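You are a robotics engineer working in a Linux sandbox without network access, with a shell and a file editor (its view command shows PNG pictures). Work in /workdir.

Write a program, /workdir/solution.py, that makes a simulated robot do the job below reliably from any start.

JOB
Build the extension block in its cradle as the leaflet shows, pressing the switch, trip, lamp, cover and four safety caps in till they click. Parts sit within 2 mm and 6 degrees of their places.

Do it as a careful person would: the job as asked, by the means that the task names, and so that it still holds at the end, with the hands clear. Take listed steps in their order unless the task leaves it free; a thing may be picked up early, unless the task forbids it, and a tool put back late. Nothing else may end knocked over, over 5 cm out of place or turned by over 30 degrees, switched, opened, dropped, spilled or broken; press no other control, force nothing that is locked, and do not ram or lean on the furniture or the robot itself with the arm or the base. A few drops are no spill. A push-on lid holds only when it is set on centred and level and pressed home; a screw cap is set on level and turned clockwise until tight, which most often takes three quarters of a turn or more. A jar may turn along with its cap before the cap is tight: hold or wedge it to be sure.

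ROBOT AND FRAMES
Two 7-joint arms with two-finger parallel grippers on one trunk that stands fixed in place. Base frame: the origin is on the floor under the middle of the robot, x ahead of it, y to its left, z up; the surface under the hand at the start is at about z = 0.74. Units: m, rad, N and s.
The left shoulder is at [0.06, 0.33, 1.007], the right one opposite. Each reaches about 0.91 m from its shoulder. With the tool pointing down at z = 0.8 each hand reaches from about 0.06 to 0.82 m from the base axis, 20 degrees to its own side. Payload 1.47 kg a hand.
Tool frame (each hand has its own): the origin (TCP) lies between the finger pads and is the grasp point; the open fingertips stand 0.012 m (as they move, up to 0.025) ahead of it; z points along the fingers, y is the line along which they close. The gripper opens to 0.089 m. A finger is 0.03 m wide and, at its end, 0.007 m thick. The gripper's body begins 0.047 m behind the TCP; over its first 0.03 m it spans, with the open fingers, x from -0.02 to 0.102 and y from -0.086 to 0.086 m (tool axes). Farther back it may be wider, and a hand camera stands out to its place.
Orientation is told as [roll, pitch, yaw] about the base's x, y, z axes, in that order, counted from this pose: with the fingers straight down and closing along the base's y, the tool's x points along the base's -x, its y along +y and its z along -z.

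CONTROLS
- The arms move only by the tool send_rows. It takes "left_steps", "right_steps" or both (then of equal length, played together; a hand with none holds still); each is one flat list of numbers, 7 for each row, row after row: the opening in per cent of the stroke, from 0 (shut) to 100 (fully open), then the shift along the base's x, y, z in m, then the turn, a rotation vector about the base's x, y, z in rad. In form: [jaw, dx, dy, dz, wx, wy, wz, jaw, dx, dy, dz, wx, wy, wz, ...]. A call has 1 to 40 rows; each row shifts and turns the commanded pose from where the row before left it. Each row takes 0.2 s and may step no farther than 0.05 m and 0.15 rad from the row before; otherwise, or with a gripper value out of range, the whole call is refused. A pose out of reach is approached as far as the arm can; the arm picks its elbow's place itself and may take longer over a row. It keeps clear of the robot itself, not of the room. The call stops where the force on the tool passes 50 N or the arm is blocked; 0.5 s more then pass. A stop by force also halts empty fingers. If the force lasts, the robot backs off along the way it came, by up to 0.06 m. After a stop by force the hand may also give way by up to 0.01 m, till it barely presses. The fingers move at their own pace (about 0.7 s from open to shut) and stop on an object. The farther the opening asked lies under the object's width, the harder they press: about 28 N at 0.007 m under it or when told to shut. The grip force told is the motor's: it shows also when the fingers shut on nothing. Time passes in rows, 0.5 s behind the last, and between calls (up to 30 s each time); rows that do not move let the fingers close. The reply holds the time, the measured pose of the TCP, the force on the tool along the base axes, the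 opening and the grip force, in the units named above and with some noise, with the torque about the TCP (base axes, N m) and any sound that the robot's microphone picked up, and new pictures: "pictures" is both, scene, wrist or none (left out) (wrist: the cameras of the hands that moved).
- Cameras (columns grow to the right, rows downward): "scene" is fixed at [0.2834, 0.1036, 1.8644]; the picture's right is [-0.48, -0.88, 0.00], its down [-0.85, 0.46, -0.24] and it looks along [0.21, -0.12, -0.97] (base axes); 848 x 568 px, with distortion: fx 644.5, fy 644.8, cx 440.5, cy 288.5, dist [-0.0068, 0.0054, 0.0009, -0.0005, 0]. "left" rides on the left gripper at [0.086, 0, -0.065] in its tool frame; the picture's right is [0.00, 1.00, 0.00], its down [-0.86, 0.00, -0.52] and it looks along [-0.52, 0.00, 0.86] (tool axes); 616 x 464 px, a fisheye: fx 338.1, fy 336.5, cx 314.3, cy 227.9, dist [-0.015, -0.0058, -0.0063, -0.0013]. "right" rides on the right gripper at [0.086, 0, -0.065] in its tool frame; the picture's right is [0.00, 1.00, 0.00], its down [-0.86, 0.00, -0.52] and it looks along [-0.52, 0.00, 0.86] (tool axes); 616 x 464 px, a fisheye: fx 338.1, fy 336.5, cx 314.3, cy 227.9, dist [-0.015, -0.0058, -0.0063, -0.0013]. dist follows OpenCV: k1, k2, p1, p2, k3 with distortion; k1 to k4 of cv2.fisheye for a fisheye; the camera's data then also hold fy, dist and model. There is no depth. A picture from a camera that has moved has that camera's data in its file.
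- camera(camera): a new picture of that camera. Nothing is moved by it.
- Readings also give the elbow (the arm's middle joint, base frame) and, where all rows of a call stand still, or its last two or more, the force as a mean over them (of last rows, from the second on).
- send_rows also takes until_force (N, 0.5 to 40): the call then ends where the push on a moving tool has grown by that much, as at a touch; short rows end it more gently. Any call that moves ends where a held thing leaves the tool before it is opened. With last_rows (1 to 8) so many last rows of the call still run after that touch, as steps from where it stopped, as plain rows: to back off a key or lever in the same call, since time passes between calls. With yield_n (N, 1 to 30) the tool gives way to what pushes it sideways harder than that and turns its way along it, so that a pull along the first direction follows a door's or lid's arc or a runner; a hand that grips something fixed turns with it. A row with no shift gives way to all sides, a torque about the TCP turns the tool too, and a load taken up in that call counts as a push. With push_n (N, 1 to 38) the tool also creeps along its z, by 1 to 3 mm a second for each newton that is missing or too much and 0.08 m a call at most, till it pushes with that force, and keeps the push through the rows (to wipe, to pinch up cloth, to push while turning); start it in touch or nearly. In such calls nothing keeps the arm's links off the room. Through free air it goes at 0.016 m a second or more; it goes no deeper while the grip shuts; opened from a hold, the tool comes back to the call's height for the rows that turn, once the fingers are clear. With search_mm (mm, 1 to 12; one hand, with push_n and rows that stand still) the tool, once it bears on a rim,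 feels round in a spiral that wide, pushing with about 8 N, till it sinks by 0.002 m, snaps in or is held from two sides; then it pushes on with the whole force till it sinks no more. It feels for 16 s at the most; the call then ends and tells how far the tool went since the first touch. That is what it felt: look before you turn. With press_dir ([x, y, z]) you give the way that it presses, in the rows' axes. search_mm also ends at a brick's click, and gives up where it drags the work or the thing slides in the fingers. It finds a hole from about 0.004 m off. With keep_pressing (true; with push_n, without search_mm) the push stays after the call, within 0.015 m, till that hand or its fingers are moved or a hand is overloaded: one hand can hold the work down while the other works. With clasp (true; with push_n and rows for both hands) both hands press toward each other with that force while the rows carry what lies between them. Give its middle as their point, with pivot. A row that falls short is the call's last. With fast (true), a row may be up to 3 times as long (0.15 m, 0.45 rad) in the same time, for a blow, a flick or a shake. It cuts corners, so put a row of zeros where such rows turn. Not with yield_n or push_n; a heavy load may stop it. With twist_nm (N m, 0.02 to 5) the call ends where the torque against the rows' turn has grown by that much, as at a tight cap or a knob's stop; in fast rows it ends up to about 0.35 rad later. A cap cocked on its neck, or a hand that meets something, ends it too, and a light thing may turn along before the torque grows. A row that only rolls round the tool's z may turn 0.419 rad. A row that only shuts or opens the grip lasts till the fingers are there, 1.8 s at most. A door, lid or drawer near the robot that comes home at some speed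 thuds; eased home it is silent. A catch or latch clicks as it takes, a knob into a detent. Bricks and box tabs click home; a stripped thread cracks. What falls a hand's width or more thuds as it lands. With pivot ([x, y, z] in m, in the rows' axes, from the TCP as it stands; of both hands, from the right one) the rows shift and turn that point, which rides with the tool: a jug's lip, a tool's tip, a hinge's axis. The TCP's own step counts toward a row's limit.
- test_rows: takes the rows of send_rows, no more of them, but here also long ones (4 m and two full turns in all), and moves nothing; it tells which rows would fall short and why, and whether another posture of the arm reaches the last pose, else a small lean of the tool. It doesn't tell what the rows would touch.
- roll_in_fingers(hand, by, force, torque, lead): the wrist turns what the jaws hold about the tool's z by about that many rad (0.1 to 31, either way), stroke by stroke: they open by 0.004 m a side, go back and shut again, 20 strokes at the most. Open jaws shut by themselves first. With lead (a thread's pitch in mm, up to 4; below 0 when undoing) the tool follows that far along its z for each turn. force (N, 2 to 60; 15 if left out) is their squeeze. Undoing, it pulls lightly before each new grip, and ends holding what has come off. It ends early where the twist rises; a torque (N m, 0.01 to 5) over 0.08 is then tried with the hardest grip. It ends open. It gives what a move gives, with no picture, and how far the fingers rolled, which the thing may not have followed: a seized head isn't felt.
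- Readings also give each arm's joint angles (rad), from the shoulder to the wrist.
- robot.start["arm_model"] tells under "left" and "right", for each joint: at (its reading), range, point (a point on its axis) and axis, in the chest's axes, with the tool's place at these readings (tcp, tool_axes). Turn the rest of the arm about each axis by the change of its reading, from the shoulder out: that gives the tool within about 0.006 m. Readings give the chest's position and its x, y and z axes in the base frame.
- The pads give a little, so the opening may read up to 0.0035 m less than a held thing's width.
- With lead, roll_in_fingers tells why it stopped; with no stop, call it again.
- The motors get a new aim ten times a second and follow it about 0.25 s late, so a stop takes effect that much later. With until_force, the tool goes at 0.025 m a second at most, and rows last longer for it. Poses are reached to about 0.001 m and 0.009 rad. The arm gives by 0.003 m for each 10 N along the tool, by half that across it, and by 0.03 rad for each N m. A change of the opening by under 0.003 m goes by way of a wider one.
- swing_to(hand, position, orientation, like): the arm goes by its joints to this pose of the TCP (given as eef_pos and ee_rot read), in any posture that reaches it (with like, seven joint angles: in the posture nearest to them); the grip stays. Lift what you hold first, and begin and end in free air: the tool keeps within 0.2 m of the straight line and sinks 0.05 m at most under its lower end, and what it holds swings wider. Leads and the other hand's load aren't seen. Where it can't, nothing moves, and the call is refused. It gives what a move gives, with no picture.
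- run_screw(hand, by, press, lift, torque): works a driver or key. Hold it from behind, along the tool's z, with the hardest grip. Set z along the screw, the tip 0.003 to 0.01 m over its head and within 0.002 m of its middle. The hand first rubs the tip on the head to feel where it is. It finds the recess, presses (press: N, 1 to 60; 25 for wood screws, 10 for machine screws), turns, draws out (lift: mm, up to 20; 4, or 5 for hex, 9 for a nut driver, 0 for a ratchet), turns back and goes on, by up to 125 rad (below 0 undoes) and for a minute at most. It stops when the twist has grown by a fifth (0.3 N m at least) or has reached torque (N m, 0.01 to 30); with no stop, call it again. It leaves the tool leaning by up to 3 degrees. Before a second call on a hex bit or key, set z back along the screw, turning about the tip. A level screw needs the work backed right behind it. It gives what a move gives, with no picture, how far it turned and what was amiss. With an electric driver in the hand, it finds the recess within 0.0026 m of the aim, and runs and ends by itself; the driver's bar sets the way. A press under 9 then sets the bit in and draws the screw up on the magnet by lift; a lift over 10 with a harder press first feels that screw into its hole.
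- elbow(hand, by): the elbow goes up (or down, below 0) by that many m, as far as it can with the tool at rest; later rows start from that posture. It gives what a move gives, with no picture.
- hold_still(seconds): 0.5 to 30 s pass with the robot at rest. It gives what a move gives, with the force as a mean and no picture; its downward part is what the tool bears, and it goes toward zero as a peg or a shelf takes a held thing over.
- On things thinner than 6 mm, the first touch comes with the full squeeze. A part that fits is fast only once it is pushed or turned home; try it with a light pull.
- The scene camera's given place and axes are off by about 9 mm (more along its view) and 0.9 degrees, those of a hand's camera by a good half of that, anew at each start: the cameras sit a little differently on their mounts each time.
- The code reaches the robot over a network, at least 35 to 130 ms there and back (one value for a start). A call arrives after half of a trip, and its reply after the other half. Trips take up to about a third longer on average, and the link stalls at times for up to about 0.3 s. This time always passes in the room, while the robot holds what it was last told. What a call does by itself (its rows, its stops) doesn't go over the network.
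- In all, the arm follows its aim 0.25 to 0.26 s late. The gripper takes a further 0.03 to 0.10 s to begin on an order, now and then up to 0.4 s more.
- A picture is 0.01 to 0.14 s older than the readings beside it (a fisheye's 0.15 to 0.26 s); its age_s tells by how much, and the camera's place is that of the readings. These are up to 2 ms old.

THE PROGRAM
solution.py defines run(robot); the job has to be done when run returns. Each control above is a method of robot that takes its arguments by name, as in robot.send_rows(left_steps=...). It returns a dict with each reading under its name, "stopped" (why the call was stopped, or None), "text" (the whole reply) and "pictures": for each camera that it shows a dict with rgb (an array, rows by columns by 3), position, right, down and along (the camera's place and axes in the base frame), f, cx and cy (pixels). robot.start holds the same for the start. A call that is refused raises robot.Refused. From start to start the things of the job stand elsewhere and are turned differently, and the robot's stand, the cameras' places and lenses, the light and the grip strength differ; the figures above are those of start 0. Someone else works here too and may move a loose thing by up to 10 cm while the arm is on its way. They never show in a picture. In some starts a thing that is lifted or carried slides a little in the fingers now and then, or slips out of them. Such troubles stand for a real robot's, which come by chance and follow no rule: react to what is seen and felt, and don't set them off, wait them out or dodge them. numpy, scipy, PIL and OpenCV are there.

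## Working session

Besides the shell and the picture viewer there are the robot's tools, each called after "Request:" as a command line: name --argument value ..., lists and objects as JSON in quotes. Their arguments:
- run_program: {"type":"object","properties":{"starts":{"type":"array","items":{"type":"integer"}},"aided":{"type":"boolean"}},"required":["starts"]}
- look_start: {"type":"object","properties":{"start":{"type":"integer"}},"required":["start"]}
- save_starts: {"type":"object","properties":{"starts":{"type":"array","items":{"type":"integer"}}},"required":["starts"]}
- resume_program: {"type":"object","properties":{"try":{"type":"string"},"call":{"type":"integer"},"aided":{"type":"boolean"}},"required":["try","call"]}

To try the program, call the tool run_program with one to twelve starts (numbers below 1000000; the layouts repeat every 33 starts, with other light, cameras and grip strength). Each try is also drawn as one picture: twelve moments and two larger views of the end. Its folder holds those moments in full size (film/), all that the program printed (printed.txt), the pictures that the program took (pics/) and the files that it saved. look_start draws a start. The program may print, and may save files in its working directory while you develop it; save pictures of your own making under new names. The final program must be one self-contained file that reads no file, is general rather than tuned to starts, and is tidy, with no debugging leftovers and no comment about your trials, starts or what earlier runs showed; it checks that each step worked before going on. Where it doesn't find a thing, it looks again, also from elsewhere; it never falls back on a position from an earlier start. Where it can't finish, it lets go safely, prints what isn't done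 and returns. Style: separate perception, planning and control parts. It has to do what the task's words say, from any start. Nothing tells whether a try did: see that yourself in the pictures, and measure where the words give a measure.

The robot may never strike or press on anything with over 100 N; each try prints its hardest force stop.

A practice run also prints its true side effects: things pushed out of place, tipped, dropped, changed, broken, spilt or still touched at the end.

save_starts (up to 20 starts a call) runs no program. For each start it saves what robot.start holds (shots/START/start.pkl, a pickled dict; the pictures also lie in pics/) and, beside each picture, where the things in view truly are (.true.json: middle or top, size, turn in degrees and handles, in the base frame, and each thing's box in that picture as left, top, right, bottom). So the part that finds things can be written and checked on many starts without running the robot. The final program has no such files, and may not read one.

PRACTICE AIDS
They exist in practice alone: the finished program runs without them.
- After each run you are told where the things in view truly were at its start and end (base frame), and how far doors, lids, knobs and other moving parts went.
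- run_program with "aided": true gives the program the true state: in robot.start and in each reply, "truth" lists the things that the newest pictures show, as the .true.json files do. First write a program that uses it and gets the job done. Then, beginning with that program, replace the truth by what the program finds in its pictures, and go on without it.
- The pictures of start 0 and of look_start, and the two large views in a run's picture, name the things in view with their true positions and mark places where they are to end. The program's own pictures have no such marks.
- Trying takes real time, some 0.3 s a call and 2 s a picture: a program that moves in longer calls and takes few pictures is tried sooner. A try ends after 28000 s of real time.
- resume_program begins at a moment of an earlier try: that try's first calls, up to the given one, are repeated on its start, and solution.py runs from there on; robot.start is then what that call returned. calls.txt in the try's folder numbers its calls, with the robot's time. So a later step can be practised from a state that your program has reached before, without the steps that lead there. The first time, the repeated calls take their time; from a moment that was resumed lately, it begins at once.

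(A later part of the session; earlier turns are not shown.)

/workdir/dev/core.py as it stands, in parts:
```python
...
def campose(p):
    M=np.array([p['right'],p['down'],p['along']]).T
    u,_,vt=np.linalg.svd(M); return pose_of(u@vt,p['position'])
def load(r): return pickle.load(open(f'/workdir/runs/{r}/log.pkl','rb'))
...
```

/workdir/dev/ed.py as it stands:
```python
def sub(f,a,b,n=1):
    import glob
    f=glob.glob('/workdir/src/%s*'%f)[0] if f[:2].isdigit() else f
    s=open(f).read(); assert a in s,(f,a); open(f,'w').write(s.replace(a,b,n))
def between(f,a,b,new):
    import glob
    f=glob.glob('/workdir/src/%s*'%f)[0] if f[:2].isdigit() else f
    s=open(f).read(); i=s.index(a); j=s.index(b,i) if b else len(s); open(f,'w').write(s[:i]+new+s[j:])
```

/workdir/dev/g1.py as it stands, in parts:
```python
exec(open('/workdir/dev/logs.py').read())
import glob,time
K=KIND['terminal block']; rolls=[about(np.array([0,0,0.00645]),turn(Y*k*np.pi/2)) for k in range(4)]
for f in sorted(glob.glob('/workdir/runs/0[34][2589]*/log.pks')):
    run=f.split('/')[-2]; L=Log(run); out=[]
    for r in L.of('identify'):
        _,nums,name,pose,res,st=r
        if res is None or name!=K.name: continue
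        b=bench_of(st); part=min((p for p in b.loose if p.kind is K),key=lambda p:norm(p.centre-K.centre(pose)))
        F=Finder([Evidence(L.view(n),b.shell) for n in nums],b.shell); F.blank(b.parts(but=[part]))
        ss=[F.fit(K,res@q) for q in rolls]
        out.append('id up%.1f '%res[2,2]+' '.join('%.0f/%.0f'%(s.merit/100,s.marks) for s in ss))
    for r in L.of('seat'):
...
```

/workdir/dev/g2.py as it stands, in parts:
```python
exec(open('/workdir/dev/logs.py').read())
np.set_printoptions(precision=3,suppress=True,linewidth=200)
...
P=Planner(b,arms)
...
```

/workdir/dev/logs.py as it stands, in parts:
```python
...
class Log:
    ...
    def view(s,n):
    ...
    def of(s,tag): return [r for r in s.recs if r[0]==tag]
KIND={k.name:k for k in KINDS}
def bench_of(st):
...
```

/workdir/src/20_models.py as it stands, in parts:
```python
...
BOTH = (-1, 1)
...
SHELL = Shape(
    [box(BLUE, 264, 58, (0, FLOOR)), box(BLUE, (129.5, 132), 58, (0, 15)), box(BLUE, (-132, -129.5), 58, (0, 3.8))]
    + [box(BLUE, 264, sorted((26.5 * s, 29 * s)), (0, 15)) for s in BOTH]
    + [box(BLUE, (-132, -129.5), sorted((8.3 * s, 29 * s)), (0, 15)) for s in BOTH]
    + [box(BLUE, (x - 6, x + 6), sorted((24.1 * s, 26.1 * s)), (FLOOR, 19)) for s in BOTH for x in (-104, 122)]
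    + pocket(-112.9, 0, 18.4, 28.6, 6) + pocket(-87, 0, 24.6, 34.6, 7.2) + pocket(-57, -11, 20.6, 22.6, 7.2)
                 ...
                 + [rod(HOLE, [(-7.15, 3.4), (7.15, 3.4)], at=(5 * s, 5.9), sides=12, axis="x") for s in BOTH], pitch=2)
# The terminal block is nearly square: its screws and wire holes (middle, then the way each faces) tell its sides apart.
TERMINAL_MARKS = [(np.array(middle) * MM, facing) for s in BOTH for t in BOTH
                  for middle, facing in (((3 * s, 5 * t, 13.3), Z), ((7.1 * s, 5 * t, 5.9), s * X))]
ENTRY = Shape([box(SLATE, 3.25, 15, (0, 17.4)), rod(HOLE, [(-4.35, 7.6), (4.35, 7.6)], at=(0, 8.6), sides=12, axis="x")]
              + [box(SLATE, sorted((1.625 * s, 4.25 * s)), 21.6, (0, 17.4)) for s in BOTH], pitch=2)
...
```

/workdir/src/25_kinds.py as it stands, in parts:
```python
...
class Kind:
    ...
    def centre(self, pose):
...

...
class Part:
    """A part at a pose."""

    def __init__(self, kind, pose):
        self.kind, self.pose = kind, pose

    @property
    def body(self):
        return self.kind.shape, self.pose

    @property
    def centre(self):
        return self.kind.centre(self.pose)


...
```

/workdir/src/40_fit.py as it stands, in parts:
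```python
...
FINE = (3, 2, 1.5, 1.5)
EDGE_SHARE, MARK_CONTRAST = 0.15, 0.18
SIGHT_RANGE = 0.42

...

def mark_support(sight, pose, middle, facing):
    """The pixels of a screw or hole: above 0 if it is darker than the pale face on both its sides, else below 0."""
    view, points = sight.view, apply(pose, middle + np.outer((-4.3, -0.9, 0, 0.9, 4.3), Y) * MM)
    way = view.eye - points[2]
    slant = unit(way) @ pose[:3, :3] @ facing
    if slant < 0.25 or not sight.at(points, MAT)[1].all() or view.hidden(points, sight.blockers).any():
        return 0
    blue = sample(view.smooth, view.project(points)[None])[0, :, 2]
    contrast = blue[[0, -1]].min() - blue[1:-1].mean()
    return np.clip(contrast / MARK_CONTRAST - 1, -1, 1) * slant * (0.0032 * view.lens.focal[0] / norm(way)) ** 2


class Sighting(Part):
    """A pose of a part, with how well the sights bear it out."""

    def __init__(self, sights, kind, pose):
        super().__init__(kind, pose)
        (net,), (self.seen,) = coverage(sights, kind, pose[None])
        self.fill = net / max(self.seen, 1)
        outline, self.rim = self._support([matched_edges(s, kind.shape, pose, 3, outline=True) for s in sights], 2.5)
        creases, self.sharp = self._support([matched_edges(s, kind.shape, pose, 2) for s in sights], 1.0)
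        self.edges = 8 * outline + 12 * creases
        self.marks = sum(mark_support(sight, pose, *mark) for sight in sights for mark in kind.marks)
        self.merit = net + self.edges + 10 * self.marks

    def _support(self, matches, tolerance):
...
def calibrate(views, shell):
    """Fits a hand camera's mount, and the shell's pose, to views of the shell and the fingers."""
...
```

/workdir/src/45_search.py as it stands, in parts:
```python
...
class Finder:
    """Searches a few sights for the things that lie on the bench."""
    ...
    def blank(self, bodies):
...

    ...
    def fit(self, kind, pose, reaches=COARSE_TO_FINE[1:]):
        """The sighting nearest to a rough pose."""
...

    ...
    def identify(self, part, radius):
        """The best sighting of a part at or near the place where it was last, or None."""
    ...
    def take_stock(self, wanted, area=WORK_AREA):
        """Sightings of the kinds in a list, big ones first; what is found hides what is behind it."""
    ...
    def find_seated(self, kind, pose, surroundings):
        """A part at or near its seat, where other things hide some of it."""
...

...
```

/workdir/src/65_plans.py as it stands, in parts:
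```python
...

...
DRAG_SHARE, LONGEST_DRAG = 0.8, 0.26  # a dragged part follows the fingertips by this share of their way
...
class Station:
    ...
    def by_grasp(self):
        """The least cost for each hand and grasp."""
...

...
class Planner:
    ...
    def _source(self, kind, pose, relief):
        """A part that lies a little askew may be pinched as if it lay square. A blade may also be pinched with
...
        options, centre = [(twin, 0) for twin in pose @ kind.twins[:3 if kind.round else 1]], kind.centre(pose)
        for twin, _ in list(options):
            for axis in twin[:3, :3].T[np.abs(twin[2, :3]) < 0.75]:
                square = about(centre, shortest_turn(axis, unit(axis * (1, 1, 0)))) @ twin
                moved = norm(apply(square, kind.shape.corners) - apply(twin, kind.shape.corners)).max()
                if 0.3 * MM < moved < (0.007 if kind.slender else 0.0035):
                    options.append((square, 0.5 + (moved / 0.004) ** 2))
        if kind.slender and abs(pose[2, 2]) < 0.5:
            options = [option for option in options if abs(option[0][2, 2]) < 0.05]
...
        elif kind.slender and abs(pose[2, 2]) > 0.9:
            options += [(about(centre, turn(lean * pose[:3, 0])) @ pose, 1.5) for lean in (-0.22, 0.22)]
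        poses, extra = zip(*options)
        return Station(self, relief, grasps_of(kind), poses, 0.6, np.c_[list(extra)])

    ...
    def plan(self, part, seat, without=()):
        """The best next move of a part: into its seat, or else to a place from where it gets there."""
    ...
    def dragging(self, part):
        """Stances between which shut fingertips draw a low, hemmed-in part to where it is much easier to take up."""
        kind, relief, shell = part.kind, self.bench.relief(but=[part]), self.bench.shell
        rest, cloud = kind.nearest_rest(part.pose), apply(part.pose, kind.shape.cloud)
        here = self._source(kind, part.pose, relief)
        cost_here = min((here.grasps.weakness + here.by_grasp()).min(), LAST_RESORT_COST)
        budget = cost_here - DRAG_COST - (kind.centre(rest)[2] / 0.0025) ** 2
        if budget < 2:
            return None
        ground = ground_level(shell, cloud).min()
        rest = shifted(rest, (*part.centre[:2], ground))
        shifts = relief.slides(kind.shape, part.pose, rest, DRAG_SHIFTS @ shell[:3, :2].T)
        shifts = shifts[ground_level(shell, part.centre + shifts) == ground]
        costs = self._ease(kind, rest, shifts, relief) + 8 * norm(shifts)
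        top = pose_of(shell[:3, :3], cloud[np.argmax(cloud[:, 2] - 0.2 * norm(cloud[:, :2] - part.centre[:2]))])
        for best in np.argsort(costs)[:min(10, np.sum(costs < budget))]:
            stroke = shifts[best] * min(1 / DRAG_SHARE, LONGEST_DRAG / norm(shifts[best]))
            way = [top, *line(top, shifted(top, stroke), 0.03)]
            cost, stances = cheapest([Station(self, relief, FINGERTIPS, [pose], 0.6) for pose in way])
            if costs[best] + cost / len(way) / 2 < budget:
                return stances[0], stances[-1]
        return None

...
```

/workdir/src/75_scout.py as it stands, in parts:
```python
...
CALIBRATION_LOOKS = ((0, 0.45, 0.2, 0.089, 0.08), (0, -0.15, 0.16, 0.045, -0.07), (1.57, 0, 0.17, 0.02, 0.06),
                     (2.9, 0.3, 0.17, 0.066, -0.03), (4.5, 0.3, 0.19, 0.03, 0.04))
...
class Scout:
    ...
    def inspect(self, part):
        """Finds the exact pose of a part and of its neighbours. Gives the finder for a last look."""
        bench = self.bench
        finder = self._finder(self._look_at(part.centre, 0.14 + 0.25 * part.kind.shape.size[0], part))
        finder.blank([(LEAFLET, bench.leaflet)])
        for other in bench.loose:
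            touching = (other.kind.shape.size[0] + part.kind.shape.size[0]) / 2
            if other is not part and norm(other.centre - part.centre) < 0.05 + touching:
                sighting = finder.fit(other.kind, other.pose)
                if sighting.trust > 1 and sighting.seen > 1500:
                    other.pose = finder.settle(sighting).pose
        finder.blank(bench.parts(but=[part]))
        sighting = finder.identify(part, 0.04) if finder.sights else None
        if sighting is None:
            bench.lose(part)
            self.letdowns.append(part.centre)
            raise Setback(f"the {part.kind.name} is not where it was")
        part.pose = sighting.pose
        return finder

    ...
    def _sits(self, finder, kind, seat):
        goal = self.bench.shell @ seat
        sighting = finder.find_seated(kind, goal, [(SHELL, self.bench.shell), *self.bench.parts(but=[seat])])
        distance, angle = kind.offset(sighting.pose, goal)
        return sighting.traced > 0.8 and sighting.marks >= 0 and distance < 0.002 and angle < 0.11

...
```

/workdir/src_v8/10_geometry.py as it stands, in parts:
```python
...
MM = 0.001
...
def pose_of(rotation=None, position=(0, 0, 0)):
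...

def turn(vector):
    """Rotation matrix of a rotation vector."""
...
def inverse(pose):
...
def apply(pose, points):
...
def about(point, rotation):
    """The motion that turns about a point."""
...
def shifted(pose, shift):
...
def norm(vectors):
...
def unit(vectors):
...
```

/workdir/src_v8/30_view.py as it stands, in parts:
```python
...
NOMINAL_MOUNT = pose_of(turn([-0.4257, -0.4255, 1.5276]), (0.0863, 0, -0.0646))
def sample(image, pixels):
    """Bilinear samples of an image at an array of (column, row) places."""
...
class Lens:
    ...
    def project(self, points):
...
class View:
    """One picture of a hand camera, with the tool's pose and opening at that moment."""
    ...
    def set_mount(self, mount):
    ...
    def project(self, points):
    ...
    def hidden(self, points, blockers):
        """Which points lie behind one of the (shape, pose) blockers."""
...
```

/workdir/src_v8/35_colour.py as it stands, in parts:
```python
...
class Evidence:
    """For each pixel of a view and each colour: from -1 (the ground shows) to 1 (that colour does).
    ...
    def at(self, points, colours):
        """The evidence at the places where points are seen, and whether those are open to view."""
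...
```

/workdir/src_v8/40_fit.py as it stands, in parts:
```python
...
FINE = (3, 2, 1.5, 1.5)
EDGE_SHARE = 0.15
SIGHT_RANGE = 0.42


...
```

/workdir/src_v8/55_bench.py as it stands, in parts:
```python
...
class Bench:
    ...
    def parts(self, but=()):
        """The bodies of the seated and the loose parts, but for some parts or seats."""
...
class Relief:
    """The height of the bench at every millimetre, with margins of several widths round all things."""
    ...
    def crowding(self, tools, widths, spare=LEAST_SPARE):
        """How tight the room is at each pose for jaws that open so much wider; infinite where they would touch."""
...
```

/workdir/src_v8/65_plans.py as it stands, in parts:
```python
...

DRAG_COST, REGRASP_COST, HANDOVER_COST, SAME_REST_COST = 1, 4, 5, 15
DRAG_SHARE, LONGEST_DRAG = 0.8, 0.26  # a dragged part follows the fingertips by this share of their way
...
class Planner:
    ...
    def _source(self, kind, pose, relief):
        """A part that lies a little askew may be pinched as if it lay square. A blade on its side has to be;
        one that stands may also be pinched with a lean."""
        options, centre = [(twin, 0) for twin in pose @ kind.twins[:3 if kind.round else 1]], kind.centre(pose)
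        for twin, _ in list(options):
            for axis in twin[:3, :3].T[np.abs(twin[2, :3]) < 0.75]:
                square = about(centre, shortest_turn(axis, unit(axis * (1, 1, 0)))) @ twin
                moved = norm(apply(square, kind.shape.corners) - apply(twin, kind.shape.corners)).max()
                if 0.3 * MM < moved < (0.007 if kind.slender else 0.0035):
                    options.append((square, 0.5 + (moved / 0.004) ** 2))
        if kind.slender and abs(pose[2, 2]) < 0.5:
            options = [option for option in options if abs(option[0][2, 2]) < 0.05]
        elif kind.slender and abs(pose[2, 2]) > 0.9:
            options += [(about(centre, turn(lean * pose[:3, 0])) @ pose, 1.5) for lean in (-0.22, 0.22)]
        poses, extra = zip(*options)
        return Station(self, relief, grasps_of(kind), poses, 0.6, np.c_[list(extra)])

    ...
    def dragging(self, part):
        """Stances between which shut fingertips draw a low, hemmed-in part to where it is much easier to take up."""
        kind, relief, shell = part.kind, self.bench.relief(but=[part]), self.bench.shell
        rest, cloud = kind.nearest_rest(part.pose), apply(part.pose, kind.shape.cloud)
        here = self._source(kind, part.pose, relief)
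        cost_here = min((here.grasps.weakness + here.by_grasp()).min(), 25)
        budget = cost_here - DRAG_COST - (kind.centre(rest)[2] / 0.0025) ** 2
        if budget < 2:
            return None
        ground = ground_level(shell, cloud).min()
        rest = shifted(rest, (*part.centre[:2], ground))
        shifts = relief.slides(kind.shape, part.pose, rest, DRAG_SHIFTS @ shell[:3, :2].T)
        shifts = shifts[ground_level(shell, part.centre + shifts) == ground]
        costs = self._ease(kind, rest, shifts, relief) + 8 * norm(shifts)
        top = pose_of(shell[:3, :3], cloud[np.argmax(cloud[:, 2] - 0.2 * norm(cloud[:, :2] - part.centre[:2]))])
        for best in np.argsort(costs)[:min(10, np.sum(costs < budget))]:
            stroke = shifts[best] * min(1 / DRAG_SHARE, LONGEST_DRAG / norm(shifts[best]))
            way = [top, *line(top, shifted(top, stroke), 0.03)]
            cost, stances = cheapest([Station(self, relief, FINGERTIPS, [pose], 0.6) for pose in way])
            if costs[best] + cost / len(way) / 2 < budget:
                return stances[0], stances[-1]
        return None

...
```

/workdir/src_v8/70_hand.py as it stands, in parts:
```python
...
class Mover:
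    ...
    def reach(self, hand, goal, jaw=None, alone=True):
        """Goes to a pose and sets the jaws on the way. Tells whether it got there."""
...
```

```bash
cd /workdir && python - <<'E'
exec(open('dev/ed.py').read())
sub('65','''A blade on its side has to be;
        one that stands may also be pinched with a lean."""''','''A blade may also be pinched with
        a lean; for one on its side that is the last resort."""''')
sub('65','''            options = [option for option in options if abs(option[0][2, 2]) < 0.05]
''','''            options = [option for option in options if abs(option[0][2, 2]) < 0.05]
            options += [(about(centre, turn(lean * pose[:3, 0])) @ square, extra + LAST_RESORT_COST + (lean / 0.1) ** 2)
                        for square, extra in options[:1] for lean in (-0.2, -0.15, -0.1, 0.1, 0.15, 0.2)]
''')
sub('65','DRAG_COST, REGRASP_COST, HANDOVER_COST, SAME_REST_COST = 1, 4, 5, 15','DRAG_COST, REGRASP_COST, HANDOVER_COST, SAME_REST_COST, LAST_RESORT_COST = 1, 4, 5, 15, 25')
sub('65','here.by_grasp()).min(), 25)','here.by_grasp()).min(), LAST_RESORT_COST)')
E
cat >> dev/g2.py <<'E'
    t=time.time(); p=P.plan(part,K.seats[1])
    if p: print('PLAN',p.cost,p.pick.hand,p.pick.tool,inverse(part.pose)@p.pick.tool,p.pick.width,bool(p.handover),p.seats,time.time()-t)
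E
cat > dev/g3.py <<'E'
exec(open('/workdir/dev/logs.py').read())
import json
K=KIND['terminal block']; rolls=[about(np.array([0,0,0.00645]),turn(Y*k*np.pi/2)) for k in range(4)]
def pv(n,op=0.089):
    f='/workdir/runs/050_start106/pics/%03d_left.'%n; p=json.load(open(f+'json')); p['rgb']=cv2.imread(f+'png')[...,::-1].copy()
    return View(p,campose(p)@inverse(NOMINAL_MOUNT),op,NOMINAL_MOUNT)
shell=pose_of(turn(-Z*np.pi/2),(0.5237,0.0245,0.749))
View.fingers_=View.fingers; View.fingers=lambda s:[]
mount,shell,share=calibrate([pv(n,c[3]) for n,c in zip((26,30,34,37,41),CALIBRATION_LOOKS)],shell); print(shell[:3,3],share); View.fingers=View.fingers_
def fd(*a):
    vs=[pv(*x) for x in a]; [v.set_mount(mount) for v in vs]; return Finder([Evidence(v,shell) for v in vs],shell)
tiles=[]
def show(F,s,tag):
    print(tag,s.centre,'z',s.pose[:3,2],'x',s.pose[:3,0],' '.join('%.0f/%.0f'%(x.merit/100,x.marks) for x in [F.fit(K,s.pose@q) for q in rolls]))
    for x in F.sights:
        print('    ',[int(mark_support(x,s.pose,*m)) for m in K.marks[::2]],[int(mark_support(x,s.pose,*m)) for m in K.marks[1::2]])
        c=x.view.project(s.centre); im=cv2.resize(cv2.getRectSubPix(x.view.rgb[...,::-1].copy(),(90,90),tuple(map(float,c))),(270,270),interpolation=cv2.INTER_CUBIC)
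        for m in K.marks:
            v=mark_support(x,s.pose,*m)
            if v: cv2.circle(im,tuple(((x.view.project(apply(s.pose,m[0]))-c)*3+134.5).astype(int).tolist()),2,(0,255,0) if v>0 else (0,0,255),-1)
        cv2.putText(im,tag,(4,14),0,0.45,(0,255,255),1); tiles.append(im)
part=fd((262,),(265,)).take_stock([K],((0.5,0.2),(0.76,0.42)))[0]; print(part.centre,part.pose[:3,2])
F=fd((268,),(272,)); s=F.identify(part,0.04); show(F,s,'106')
F=fd((290,0.03)); s=F.find_seated(K,shell@K.seats[0],[(SHELL,shell)]); print('seat',s.marks,s.traced); show(F,s,'106 seat')
for run in ('038_start17','039_start202','039_start203'):
    L=Log(run)
    for r in L.of('identify'):
        _,nums,name,pose,res,st=r
        if res is None or name!=K.name or res[2,2]>0.9: continue
        b=bench_of(st); part=min((p for p in b.loose if p.kind is K),key=lambda p:norm(p.centre-K.centre(pose)))
        F=Finder([Evidence(L.view(n),b.shell) for n in nums],b.shell); F.blank(b.parts(but=[part])); print('old z',res[:3,2])
        show(F,F.identify(part,0.04),run)
tiles+=[tiles[0]*0]*(-len(tiles)%4)
cv2.imwrite('/workdir/v/tm1.png',np.vstack([np.hstack(tiles[i:i+4]) for i in range(0,len(tiles),4)]))
E
(timeout 100 python dev/g2.py 2>&1 | tail -n +11 | cut -c1-200 > /tmp/g2.txt &) ; timeout 100 python dev/g3.py; cat /tmp/g2.txt
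```

```text
[0.523 0.025 0.749] 0.7952987267384917
[0.632 0.3   0.756] [ 0.758 -0.653 -0.   ]
106 [0.63  0.301 0.756] z [-0.735  0.678 -0.   ] x [-0. -0.  1.] 163/219 142/-91 149/-17 126/-104
     [0, 0, 0, 0] [0, 0, 53, 56]
     [0, 0, 0, 0] [0, 0, 60, 55]
seat -206.3691375030017 0.8133674984888786
106 seat [0.523 0.138 0.758] z [ 0.002 -0.001  1.   ] x [-0.012 -1.    -0.001] 55/-82 65/88 37/-84 46/-104
     [-38, -26, -23, -34] [-41, -41, 0, 0]
old z [-0.97  -0.012 -0.241]
038_start17 [ 0.562 -0.017  0.755] z [-0.936 -0.012 -0.352] x [ 0.352  0.009 -0.936] 141/201 82/-27 105/191 53/-308
     [0, 0, 0, 0] [45, 49, 0, 0]
     [0, 0, 0, 0] [53, 52, 0, 0]
old z [ 1.    -0.023  0.   ]
038_start17 [0.393 0.015 0.747] z [ 1.    -0.019  0.   ] x [ 0. -0. -1.] 172/201 131/-33 154/134 122/-168
     [-10, -16, -6, 5] [45, 49, 0, 0]
     [0, 0, 0, 0] [50, 55, 0, 0]
old z [-0.997  0.083 -0.   ]
039_start202 [0.452 0.031 0.747] z [-0.996  0.084 -0.   ] x [ 0.  0. -1.] 183/161 154/73 179/228 109/-359
     [33, 32, 29, 26] [61, 60, 0, 0]
     [0, 0, 0, 0] [56, 63, 0, 0]
old z [-0.  0. -1.]
039_start203 [0.564 0.164 0.756] z [-0.  0. -1.] x [0.559 0.829 0.   ] 135/81 82/-191 85/-277 104/-170
     [0, 0, 0, 0] [24, 26, 0, 0]
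     [0, 0, 0, 0] [15, 13, 0, 0]
```

View /workdir/v/tm1.png

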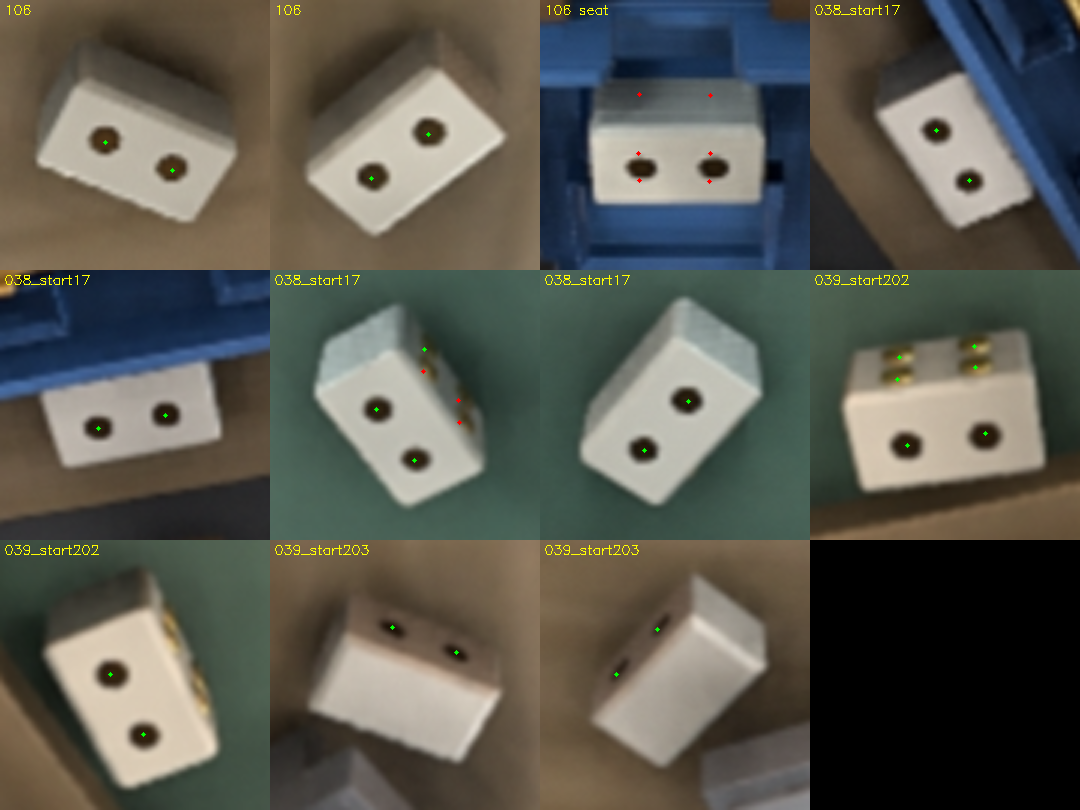

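```bash
cd /workdir && cat /tmp/g2.txt; python - <<'E'
exec(open('dev/ed.py').read())
between('40','def mark_support','class Sighting(Part)','''def mark_support(sight, pose, middle, facing):
    """The pixels of a screw or hole: above 0 if it is darker than the pale face on both its sides, else below 0."""
    view, way = sight.view, sight.view.eye - apply(pose, middle)
    across, heights = np.outer((-4.3, -0.9, 0, 0.9, 4.3), Y), np.outer((-0.6, 0, 0.6), facing)
    points, weight = apply(pose, middle + (across + heights[:, None]) * MM), unit(way) @ pose[:3, :3] @ facing - 0.25
    if weight < 0 or not sight.at(points[1], MAT)[1].all() or view.hidden(points[1], sight.blockers).any():
        return 0
    blue = sample(view.smooth, view.project(points))[..., 2]
    contrast = np.max(blue[:, [0, -1]].min(axis=1) - blue[:, 1:-1].mean(axis=1))
    return np.clip(contrast / MARK_CONTRAST - 1, -1, 1) * weight * (MARK_SIZE * view.lens.focal[0] / norm(way)) ** 2


''')
sub('40','EDGE_SHARE, MARK_CONTRAST = 0.15, 0.18\n','EDGE_SHARE = 0.15\nMARK_SIZE, MARK_CONTRAST = 0.0037, 0.16\n')
sub('20','(3 * s, 5 * t, 13.3)','(3 * s, 5 * t, 13.5)')
sub('40','''        self.marks = sum(mark_support(sight, pose, *mark) for sight in sights for mark in kind.marks)
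        self.merit = net + self.edges + 10 * self.marks
''','''        self.marks = np.array([mark_support(sight, pose, *mark) for sight in sights for mark in kind.marks])
        self.merit = net + self.edges + 10 * self.marks.sum()
''')
sub('40','''    @property
    def trust(self):''','''    @property
    def marked(self):
        """Whether most of the screws and holes show that should."""
        return self.marks.sum() >= 0.3 * np.abs(self.marks).sum()

    @property
    def trust(self):''')
sub('75','sighting.marks >= 0','sighting.marked')
E
sed -i 's/s\.marks/s.marks.sum()/g; s/x\.marks/x.marks.sum()/g' dev/g1.py dev/g3.py; sed -i 's/0\[34\]\[2589\]/0[34][289]/' dev/g1.py
(timeout 60 python dev/g1.py > /tmp/g1.txt 2>&1 &) ; timeout 60 python dev/g3.py; sleep 8; cat /tmp/g1.txt; cat /tmp/g2.txt; tail -5 runs/050_start101/calls.txt | cut -c1-200; sed -n '95,125p' runs/050_start101/calls.txt | cut -c1-160; cat build.py; cat dev/x_flat.py | head -40
```

```text
yaw -101 head [-0.968  0.188  0.168] in shell 0.1992626745622873 to leaflet -0.009239838737075678
here inf
drag False plan False
186 [(array([-0.004,  0.004]), np.float64(inf)), (array([-0.008,  0.004]), np.float64(inf)), (array([-0.012,  0.004]), np.float64(inf)), (array([-0.016,  0.004]), np.float64(inf)), (array([-0.02 ,  0.
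yaw 79 head [ 0.968 -0.188  0.168] in shell 0.19703736733874988 to leaflet -0.01160116392375743
here inf
drag False plan False
183 [(array([-0.004,  0.004]), np.float64(inf)), (array([-0.008,  0.004]), np.float64(inf)), (array([-0.012,  0.004]), np.float64(inf)), (array([-0.016,  0.004]), np.float64(inf)), (array([-0.   ,  0.
[0.523 0.025 0.749] 0.7952987267384917
[0.632 0.3   0.756] [ 0.758 -0.653 -0.   ]
106 [0.63  0.301 0.756] z [-0.735  0.678 -0.   ] x [-0. -0.  1.] 162/204 146/-42 155/45 130/-58
     [0, 0, 0, 0] [0, 0, 50, 53]
     [0, 0, 0, 0] [0, 0, 57, 52]
seat 25.71168152663616 0.8133674984888786
106 seat [0.523 0.138 0.758] z [ 0.002 -0.001  1.   ] x [-0.012 -1.    -0.001] 56/-73 64/78 38/-72 48/-91
     [31, 31, 23, 10] [-36, -36, 0, 0]
old z [-0.97  -0.012 -0.241]
038_start17 [ 0.562 -0.017  0.755] z [-0.97  -0.012 -0.241] x [-0.241 -0.008  0.971] 146/189 61/-197 120/184 90/-3
     [0, 0, 0, 0] [0, 0, 47, 42]
     [0, 0, 0, 0] [0, 0, 49, 50]
old z [ 1.    -0.023  0.   ]
038_start17 [0.393 0.015 0.747] z [ 1.    -0.023  0.   ] x [ 0. -0. -1.] 171/189 134/-5 159/179 136/-31
     [1, 2, 0, 1] [41, 46, 0, 0]
     [0, 0, 0, 0] [47, 52, 0, 0]
old z [-0.997  0.083 -0.   ]
039_start202 [0.452 0.031 0.747] z [-0.997  0.083 -0.   ] x [ 0.  0. -1.] 195/280 152/50 178/210 134/-111
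     [20, 19, 16, 16] [58, 56, 0, 0]
     [0, 0, 0, 0] [53, 60, 0, 0]
old z [-0.  0. -1.]
039_start203 [0.564 0.164 0.756] z [-0.  0. -1.] x [0.559 0.829 0.   ] 131/37 83/-181 84/-292 106/-155
     [0, 0, 0, 0] [14, 15, 0, 0]
     [0, 0, 0, 0] [2, 1, 0, 0]
038_start12 id up1.0 228/389 154/80 123/70 146/170 | seat 167/167
038_start162 id up1.0 237/368 136/38 141/9 156/106 | seat 188/188
038_start17 id up1.0 271/409 204/163 157/35 147/26 | id up-0.2 146/189 61/-197 120/184 90/-3 | id up0.0 171/189 134/-5 159/179 136/-31 | seat 169/169
038_start195 id up1.0 275/439 141/7 159/14 170/128 | seat 217/217
038_start30 id up1.0 250/393 131/25 143/9 156/137 | seat 193/193
038_start63 id up1.0 249/391 141/14 147/9 157/109 | seat 194/194
038_start7 id up1.0 237/427 121/-96 138/33 125/-64 | seat 192/192
038_start96 id up1.0 240/412 127/-55 146/13 157/97 | seat 198/198
039_start17 id up1.0 270/412 210/183 158/36 157/74 | seat 177/177 | seat 249/249
039_start200 id up1.0 247/448 127/93 141/35 169/104 | seat 204/204 | seat 313/313
039_start201 id up1.0 241/290 135/24 147/73 147/120 | seat 173/173 | seat 226/226
039_start202 id up-0.0 195/280 152/50 178/210 134/-111 | seat 219/219 | seat 272/272
039_start203 id up1.0 208/349 109/51 114/9 123/21 | id up-1.0 131/37 83/-181 84/-292 106/-155 | seat 211/211 | seat 219/219
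039_start204 id up1.0 281/465 147/62 156/31 159/221 | seat 214/214 | seat 259/259
039_start205 id up1.0 242/421 157/188 133/28 121/22 | seat 194/194 | seat 246/246
039_start96 id up1.0 233/402 125/-29 143/10 153/105 | seat 199/199 | seat 241/241
042_start107 id up1.0 250/393 138/164 140/33 180/184 | seat 170/170 | seat 221/221
yaw -101 head [-0.968  0.188  0.168] in shell 0.1992626745622873 to leaflet -0.009239838737075678
here inf
drag False plan False
186 [(array([-0.004,  0.004]), np.float64(inf)), (array([-0.008,  0.004]), np.float64(inf)), (array([-0.012,  0.004]), np.float64(inf)), (array([-0.016,  0.004]), np.float64(inf)), (array([-0.02 ,  0.
yaw 79 head [ 0.968 -0.188  0.168] in shell 0.19703736733874988 to leaflet -0.01160116392375743
here inf
drag False plan False
183 [(array([-0.004,  0.004]), np.float64(inf)), (array([-0.008,  0.004]), np.float64(inf)), (array([-0.012,  0.004]), np.float64(inf)), (array([-0.016,  0.004]), np.float64(inf)), (array([-0.   ,  0.
267 672.5 s send_rows
268 674.9 s send_rows
269 675.9 s send_rows
270 679.9 s test_rows
271 684.4 s send_rows
95 158.6 s test_rows
96 167.1 s send_rows
97 169.5 s send_rows
98 170.4 s send_rows
99 173.0 s test_rows
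100 174.9 s send_rows
101 175.9 s send_rows
102 178.7 s send_rows
103 179.8 s send_rows
104 180.0 s test_rows
105 180.9 s send_rows
106 181.1 s test_rows
107 189.7 s send_rows
108 190.6 s send_rows
109 191.6 s send_rows
110 191.7 s test_rows
111 200.2 s send_rows
112 201.6 s send_rows
113 202.5 s send_rows
114 203.3 s test_rows
115 210.7 s send_rows
116 211.6 s send_rows
117 211.7 s test_rows
118 214.7 s send_rows
119 215.7 s send_rows
120 215.8 s test_rows
121 218.9 s send_rows
122 219.9 s send_rows
123 220.0 s test_rows
124 223.0 s send_rows
125 223.9 s send_rows
import glob,sys
files=sorted(glob.glob('/workdir/src/*.py'))+['/workdir/'+a for a in sys.argv[1:]]
open('/workdir/solution.py','w').write(''.join(open(f).read() for f in files).rstrip()+'\n')


def _go(robot):
    job = _resumed(robot, '020_start0', 30); b = job.bench; kind = KINDS[0]
    part = next(p for p in b.loose if p.kind is kind); hand = job.hands[1]
    def again():
        nonlocal part
        job.fitter.empty_hands()
        if not any(p.kind is kind for p in b.loose): job.scout.search(kind)
        part = next(p for p in b.loose if p.kind is kind)
        return job.scout.inspect(part)
    globals()['DRAG_COST'] = -8; again(); job.fitter.drag(part, *job.planner.dragging(part))
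    for _ in range(3):
        try:
            finder = again(); plan = job.planner.clearing(part)
            spot = shifted(kind.nearest_rest(part.pose), (0.4, -0.32, TABLE_TOP)); spot = about(kind.centre(spot), shortest_turn(spot[:3, 0], np.sign(spot[1, 0]) * Y)) @ spot
            plan = plan._replace(place=Stance(plan.pick.hand, spot, spot @ inverse(plan.pick.pose) @ plan.pick.tool, plan.pick.width))
            job.fitter.carry_out(part, plan, finder); break
        except Setback: pass
    for x, pitch, lean in ((0, 30, 0), (20, 30, 0), (0, 0, 0), (60, 0, 0), (0, 45, 0), (20, 15, 0), (20, 0, 4), (20, 0, -4), (60, 30, 0), (20, 0, 10), (20, 45, 0)):
        try:
            finder = again()
            along = unit(part.pose[:3, 0] * (1, 1, 0)); along *= np.sign(along[1]); across = np.cross(along, Z)
            width = 0.0148 if abs(x) > 6 else 0.0115
            best = None
            for flip in BOTH:
                R = turn(np.radians(-lean) * along) @ turn(np.radians(pitch) * across) @ np.transpose([np.cross(flip * across, -Z), flip * across, -Z])
                mid = apply(part.pose, np.array([0, 0, width / 2])) + along * x * MM
                tool = pose_of(R, mid - R[:, 2] * fingertip_lead(width))
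                cloud = apply(tool, hand_cloud(width)); low = cloud[cloud[:, 2] < cloud[:, 2].min() + 0.0003].mean(axis=0)
                tool = shifted(tool, Z * (TABLE_TOP + 0.0005 - cloud[:, 2].min()) + along * ((mid - low) @ along + 0.002 * np.sign((low - mid) @ along)) * bool(pitch))
                cost = hand.arm.strain(tool) + 1e3 * b.relief(but=[part]).lift(tool[None], PALM.cloud, 5, 5)[0].clip(0)
                if hand.arm.reaches(tool) and (best is None or cost < least): best, least = tool, cost
            if best is None: continue
            _say('TRY', x, pitch, lean, 'tool y', best[:3, 1], 'z', best[:3, 2], 'rail z', part.pose[:3, 2], 'crowd', b.relief(but=[part]).crowding(best[None], np.array([width])))
            job.fitter._pick(part, Stance(1, part.pose, best, width), finder)
            down = hand.aim
            hand.glide(shifted(down, 0.05 * Z), 0.025)
            for k in range(2):
                hand.glide(shifted(hand.aim, 0.1 * Y), 0.04); hand.glide(pose_of(turn(0.5 * along) @ hand.aim[:3, :3], hand.aim[:3, 3] + 0.04 * Z)); hand.glide(shifted(down, 0.05 * Z), 0.04)
```

```bash
cd /workdir && python - <<'E'
exec(open('dev/ed.py').read())
between('20','# The terminal block is nearly square','ENTRY = Shape','''# The terminal block is nearly square, so its screws and wire holes have to tell its sides apart. For each of them: its
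# middle, the way it faces, and the weights of red, green and blue that make it stand out dark.
TERMINAL_MARKS = ([(np.array([3 * s, 5 * t, 13.5]) * MM, Z, (-1.5, 0, 1)) for s in BOTH for t in BOTH]
                  + [(np.array([7.1 * s, 5 * t, 5.9]) * MM, s * X, (1, 0, -0.3)) for s in BOTH for t in BOTH])
''')
sub('40','middle, facing):','middle, facing, tint):')
sub('40','''    blue = sample(view.smooth, view.project(points))[..., 2]
    contrast = np.max(blue[:, [0, -1]].min(axis=1) - blue[:, 1:-1].mean(axis=1))
''','''    shades = sample(view.smooth, view.project(points)) @ tint
    contrast = np.max(shades[:, [0, -1]].min(axis=1) - shades[:, 1:-1].mean(axis=1))
''')
E
sed -i 's/marks\[::2\]/marks[:4]/; s/marks\[1::2\]/marks[4:]/' dev/g3.py
cat >> dev/g2.py <<'E'
    for dx in (0,-0.016):
      for dy in (0,-0.12,-0.23):
        pose=shifted(part.pose,(dx,dy,0)); bare=P._source(K,pose,Relief()); tot=bare.costs.min(axis=0)+bare.grasps.weakness[bare.grasp_of]
        full=P._source(K,pose,rel); reach=norm(bare.tools[:,:3,3]-0.247*bare.tools[:,:3,2]-arms[1].shoulder)
        ok=np.isfinite(rel.crowding(bare.tools,bare.grasps.widths[bare.grasp_of]))
        print(dx,dy,'bare',tot.min().round(1),'full',(full.costs.min(axis=0)+full.grasps.weakness[full.grasp_of]).min().round(1),'reach by lean (free)',[round(reach[(bare.pose_of==k)&ok].min(initial=9),3) for k in range(len(bare.poses))],flush=True)
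E
(timeout 60 python dev/g2.py 2>&1 | grep -v array | tail -n +10 | sed 's/np.float64//g' > /tmp/g2.txt &) ; timeout 60 python dev/g3.py; timeout 60 python dev/g1.py; sleep 6; cat /tmp/g2.txt; python dev/zp.py v/r101.png 0.12 5 050_start101:0.842,-0.093,0.743:95:160
```

```text
[0.523 0.025 0.749] 0.7952987267384917
[0.632 0.3   0.756] [ 0.758 -0.653 -0.   ]
106 [0.63  0.301 0.756] z [-0.735  0.678 -0.   ] x [-0. -0.  1.] 162/204 110/-405 153/27 130/-62
     [0, 0, 0, 0] [0, 0, 50, 53]
     [0, 0, 0, 0] [0, 0, 57, 52]
seat -190.95918934989933 0.8133674984888786
106 seat [0.523 0.138 0.758] z [ 0.002 -0.001  1.   ] x [-0.012 -1.    -0.001] 44/-185 64/78 38/-71 48/-84
     [-31, -31, -26, -28] [-36, -36, 0, 0]
old z [-0.97  -0.012 -0.241]
038_start17 [ 0.562 -0.017  0.755] z [-0.97  -0.012 -0.241] x [-0.241 -0.008  0.971] 146/188 43/-376 120/184 90/-3
     [0, 0, 0, 0] [0, 0, 47, 42]
     [0, 0, 0, 0] [0, 0, 49, 50]
old z [ 1.    -0.023  0.   ]
038_start17 [0.393 0.015 0.747] z [ 1.    -0.023  0.   ] x [ 0. -0. -1.] 171/189 134/-5 159/179 101/-379
     [0, 2, 0, 0] [41, 46, 0, 0]
     [0, 0, 0, 0] [47, 52, 0, 0]
old z [-0.997  0.083 -0.   ]
039_start202 [0.452 0.031 0.747] z [-0.997  0.083 -0.   ] x [ 0.  0. -1.] 199/322 146/-6 178/210 101/-433
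     [20, 19, 16, 16] [58, 56, 0, 0]
     [0, 0, 0, 0] [53, 60, 0, 0]
old z [-0.  0. -1.]
039_start203 [0.564 0.164 0.756] z [-0.  0. -1.] x [0.559 0.829 0.   ] 131/35 83/-182 82/-306 100/-216
     [0, 0, 0, 0] [14, 15, 0, 0]
     [0, 0, 0, 0] [0, 0, 0, 0]
038_start12 id up1.0 228/389 116/-301 123/70 112/-167 | seat 167/167
038_start162 id up1.0 237/368 114/-180 141/8 125/-208 | seat 186/186
038_start17 id up1.0 271/409 159/-285 157/35 127/-176 | id up-0.2 146/188 43/-376 120/184 90/-3 | id up0.0 171/189 134/-5 159/179 101/-379 | seat 169/169
038_start195 id up1.0 275/439 118/-220 159/14 132/-252 | seat 217/217
038_start30 id up1.0 250/393 109/-195 143/8 120/-217 | seat 191/191
038_start63 id up1.0 249/391 120/-198 147/9 125/-215 | seat 194/194
038_start7 id up1.0 237/427 107/-238 138/33 111/-200 | seat 191/191
038_start96 id up1.0 240/409 112/-204 145/8 123/-243 | seat 196/196
039_start17 id up1.0 270/412 164/-285 158/36 132/-181 | seat 177/177 | seat 244/244
039_start200 id up1.0 247/448 99/-187 141/35 131/-282 | seat 204/204 | seat 309/309
039_start201 id up1.0 241/290 108/-242 147/73 123/-120 | seat 173/173 | seat 226/226
039_start202 id up-0.0 199/322 146/-6 178/210 101/-433 | seat 219/219 | seat 271/271
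039_start203 id up1.0 208/349 87/-169 114/9 99/-215 | id up-1.0 131/35 83/-182 82/-306 100/-216 | seat 211/211 | seat 211/211
039_start204 id up1.0 281/465 112/-281 156/31 115/-222 | seat 214/214 | seat 259/259
039_start205 id up1.0 242/421 112/-262 133/28 98/-204 | seat 194/194 | seat 246/246
039_start96 id up1.0 232/396 108/-199 142/3 119/-238 | seat 196/196 | seat 221/221
042_start107 id up1.0 250/393 103/-182 140/33 136/-251 | seat 170/170 | seat 221/221
042_start111 id up1.0 191/233 88/-205 113/74 107/-115 | id up1.0 263/379 143/-245 152/33 113/-164 | seat 189/189 | seat 286/286
yaw -101 head [-0.968  0.188  0.168] in shell 0.1992626745622873 to leaflet -0.009239838737075678
here inf
drag False plan False
0 0 bare inf full inf reach by lean (free) [(0.737), (9.0), (9.0), (0.772), (0.725), (0.73), (0.742)]
0 -0.12 bare inf full inf reach by lean (free) [(0.748), (0.822), (0.797), (0.774), (0.726), (0.719), (0.721)]
0 -0.23 bare inf full inf reach by lean (free) [(0.767), (0.833), (0.809), (0.796), (0.743), (0.73), (0.727)]
-0.016 0 bare 41.8 full 41.8 reach by lean (free) [(0.731), (9.0), (0.803), (0.764), (0.717), (0.768), (0.765)]
-0.016 -0.12 bare 38.4 full inf reach by lean (free) [(0.735), (0.819), (0.79), (0.762), (0.717), (0.738), (0.732)]
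-0.016 -0.23 bare 38.8 full inf reach by lean (free) [(0.752), (0.817), (0.793), (0.78), (0.729), (0.727), (0.718)]
yaw 79 head [ 0.968 -0.188  0.168] in shell 0.19703736733874988 to leaflet -0.01160116392375743
here inf
drag False plan False
0 0 bare inf full inf reach by lean (free) [(0.737), (0.742), (0.73), (0.725), (0.772), (9.0), (9.0)]
0 -0.12 bare inf full inf reach by lean (free) [(0.748), (0.721), (0.719), (0.726), (0.77), (0.797), (0.822)]
0 -0.23 bare inf full inf reach by lean (free) [(0.766), (0.727), (0.73), (0.743), (0.788), (0.809), (0.833)]
-0.016 0 bare 41.8 full inf reach by lean (free) [(0.731), (0.765), (0.768), (0.76), (0.753), (0.803), (9.0)]
-0.016 -0.12 bare 38.4 full inf reach by lean (free) [(0.734), (0.732), (0.738), (0.737), (0.754), (0.79), (0.819)]
-0.016 -0.23 bare 38.8 full inf reach by lean (free) [(0.75), (0.718), (0.727), (0.733), (0.772), (0.793), (0.817)]
```

View /workdir/v/r101.png

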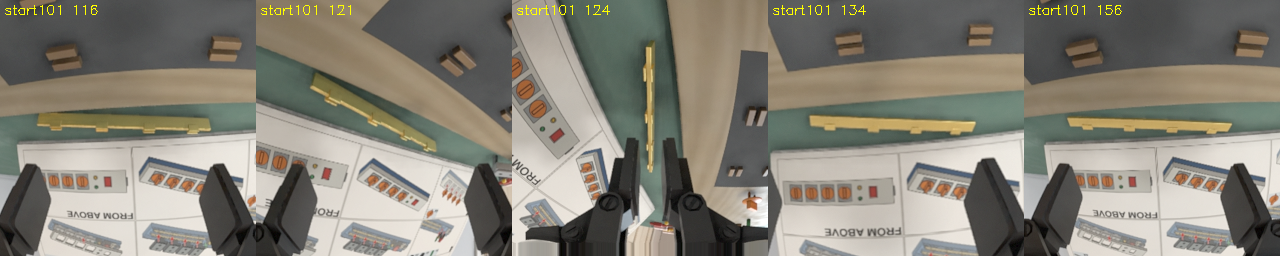

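```bash
sleep 5; cat /tmp/g2.txt
```

```text
yaw -101 head [-0.968  0.188  0.168] in shell 0.1992626745622873 to leaflet -0.009239838737075678
here inf
drag False plan False
0 0 bare inf full inf reach by lean (free) [(0.737), (9.0), (9.0), (0.772), (0.725), (0.73), (0.742)]
0 -0.12 bare inf full inf reach by lean (free) [(0.748), (0.822), (0.797), (0.774), (0.726), (0.719), (0.721)]
0 -0.23 bare inf full inf reach by lean (free) [(0.767), (0.833), (0.809), (0.796), (0.743), (0.73), (0.727)]
-0.016 0 bare 41.8 full 41.8 reach by lean (free) [(0.731), (9.0), (0.803), (0.764), (0.717), (0.768), (0.765)]
-0.016 -0.12 bare 38.4 full inf reach by lean (free) [(0.735), (0.819), (0.79), (0.762), (0.717), (0.738), (0.732)]
-0.016 -0.23 bare 38.8 full inf reach by lean (free) [(0.752), (0.817), (0.793), (0.78), (0.729), (0.727), (0.718)]
yaw 79 head [ 0.968 -0.188  0.168] in shell 0.19703736733874988 to leaflet -0.01160116392375743
here inf
drag False plan False
0 0 bare inf full inf reach by lean (free) [(0.737), (0.742), (0.73), (0.725), (0.772), (9.0), (9.0)]
0 -0.12 bare inf full inf reach by lean (free) [(0.748), (0.721), (0.719), (0.726), (0.77), (0.797), (0.822)]
0 -0.23 bare inf full inf reach by lean (free) [(0.766), (0.727), (0.73), (0.743), (0.788), (0.809), (0.833)]
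-0.016 0 bare 41.8 full inf reach by lean (free) [(0.731), (0.765), (0.768), (0.76), (0.753), (0.803), (9.0)]
-0.016 -0.12 bare 38.4 full inf reach by lean (free) [(0.734), (0.732), (0.738), (0.737), (0.754), (0.79), (0.819)]
-0.016 -0.23 bare 38.8 full inf reach by lean (free) [(0.75), (0.718), (0.727), (0.733), (0.772), (0.793), (0.817)]
```

```bash
cd /workdir && cp src_v8/65_plans.py src/65_plans.py && diff -r src_v8 src; python build.py && python dev/lint.py 1; awk 'length>120' solution.py | head; python -c "import solution; print('ok')"; cp solution.py dev/final_candidate_3.py; cp -r src src_v9; md5sum solution.py; pkill -f dev/g
```

```text
diff -r src_v8/20_models.py src/20_models.py
60a61,64
> # The terminal block is nearly square, so its screws and wire holes have to tell its sides apart. For each of them: its
> # middle, the way it faces, and the weights of red, green and blue that make it stand out dark.
> TERMINAL_MARKS = ([(np.array([3 * s, 5 * t, 13.5]) * MM, Z, (-1.5, 0, 1)) for s in BOTH for t in BOTH]
>                   + [(np.array([7.1 * s, 5 * t, 5.9]) * MM, s * X, (1, 0, -0.3)) for s in BOTH for t in BOTH])
diff -r src_v8/25_kinds.py src/25_kinds.py
12,13c12,13
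<     def __init__(self, name, shape, seats=(), tips=(), symmetry=2, detail=None, clicks=False, press_at=(0,)):
<         self.name, self.shape, self.detail, self.clicks = name, shape, detail, clicks
---
>     def __init__(self, name, shape, seats=(), tips=(), symmetry=2, detail=None, marks=(), clicks=False, press_at=(0,)):
>         self.name, self.shape, self.detail, self.marks, self.clicks = name, shape, detail, marks, clicks
100c100
<     Kind("terminal block", TERMINAL, [(-113, 0, FLOOR)], ANY_SIDE),
---
>     Kind("terminal block", TERMINAL, [(-113, 0, FLOOR)], ANY_SIDE, marks=TERMINAL_MARKS),
diff -r src_v8/40_fit.py src/40_fit.py
13a14
> MARK_SIZE, MARK_CONTRAST = 0.0037, 0.16
63a65,76
> def mark_support(sight, pose, middle, facing, tint):
>     """The pixels of a screw or hole: above 0 if it is darker than the pale face on both its sides, else below 0."""
>     view, way = sight.view, sight.view.eye - apply(pose, middle)
>     across, heights = np.outer((-4.3, -0.9, 0, 0.9, 4.3), Y), np.outer((-0.6, 0, 0.6), facing)
>     points, weight = apply(pose, middle + (across + heights[:, None]) * MM), unit(way) @ pose[:3, :3] @ facing - 0.25
>     if weight < 0 or not sight.at(points[1], MAT)[1].all() or view.hidden(points[1], sight.blockers).any():
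>         return 0
>     shades = sample(view.smooth, view.project(points)) @ tint
>     contrast = np.max(shades[:, [0, -1]].min(axis=1) - shades[:, 1:-1].mean(axis=1))
>     return np.clip(contrast / MARK_CONTRAST - 1, -1, 1) * weight * (MARK_SIZE * view.lens.focal[0] / norm(way)) ** 2
> 
> 
74c87,88
<         self.merit = net + self.edges
---
>         self.marks = np.array([mark_support(sight, pose, *mark) for sight in sights for mark in kind.marks])
>         self.merit = net + self.edges + 10 * self.marks.sum()
92a107,111
> 
>     @property
>     def marked(self):
>         """Whether most of the screws and holes show that should."""
>         return self.marks.sum() >= 0.3 * np.abs(self.marks).sum()
diff -r src_v8/75_scout.py src/75_scout.py
162c162
<         return sighting.traced > 0.8 and distance < 0.002 and angle < 0.11
---
>         return sighting.traced > 0.8 and sighting.marked and distance < 0.002 and angle < 0.11
once: ['__doc__', 'run']
attrs never read: ['__doc__']
lines 2507 >120: 0
ok
2d8f2da854280a6fc21babc7684b0802  solution.py
```

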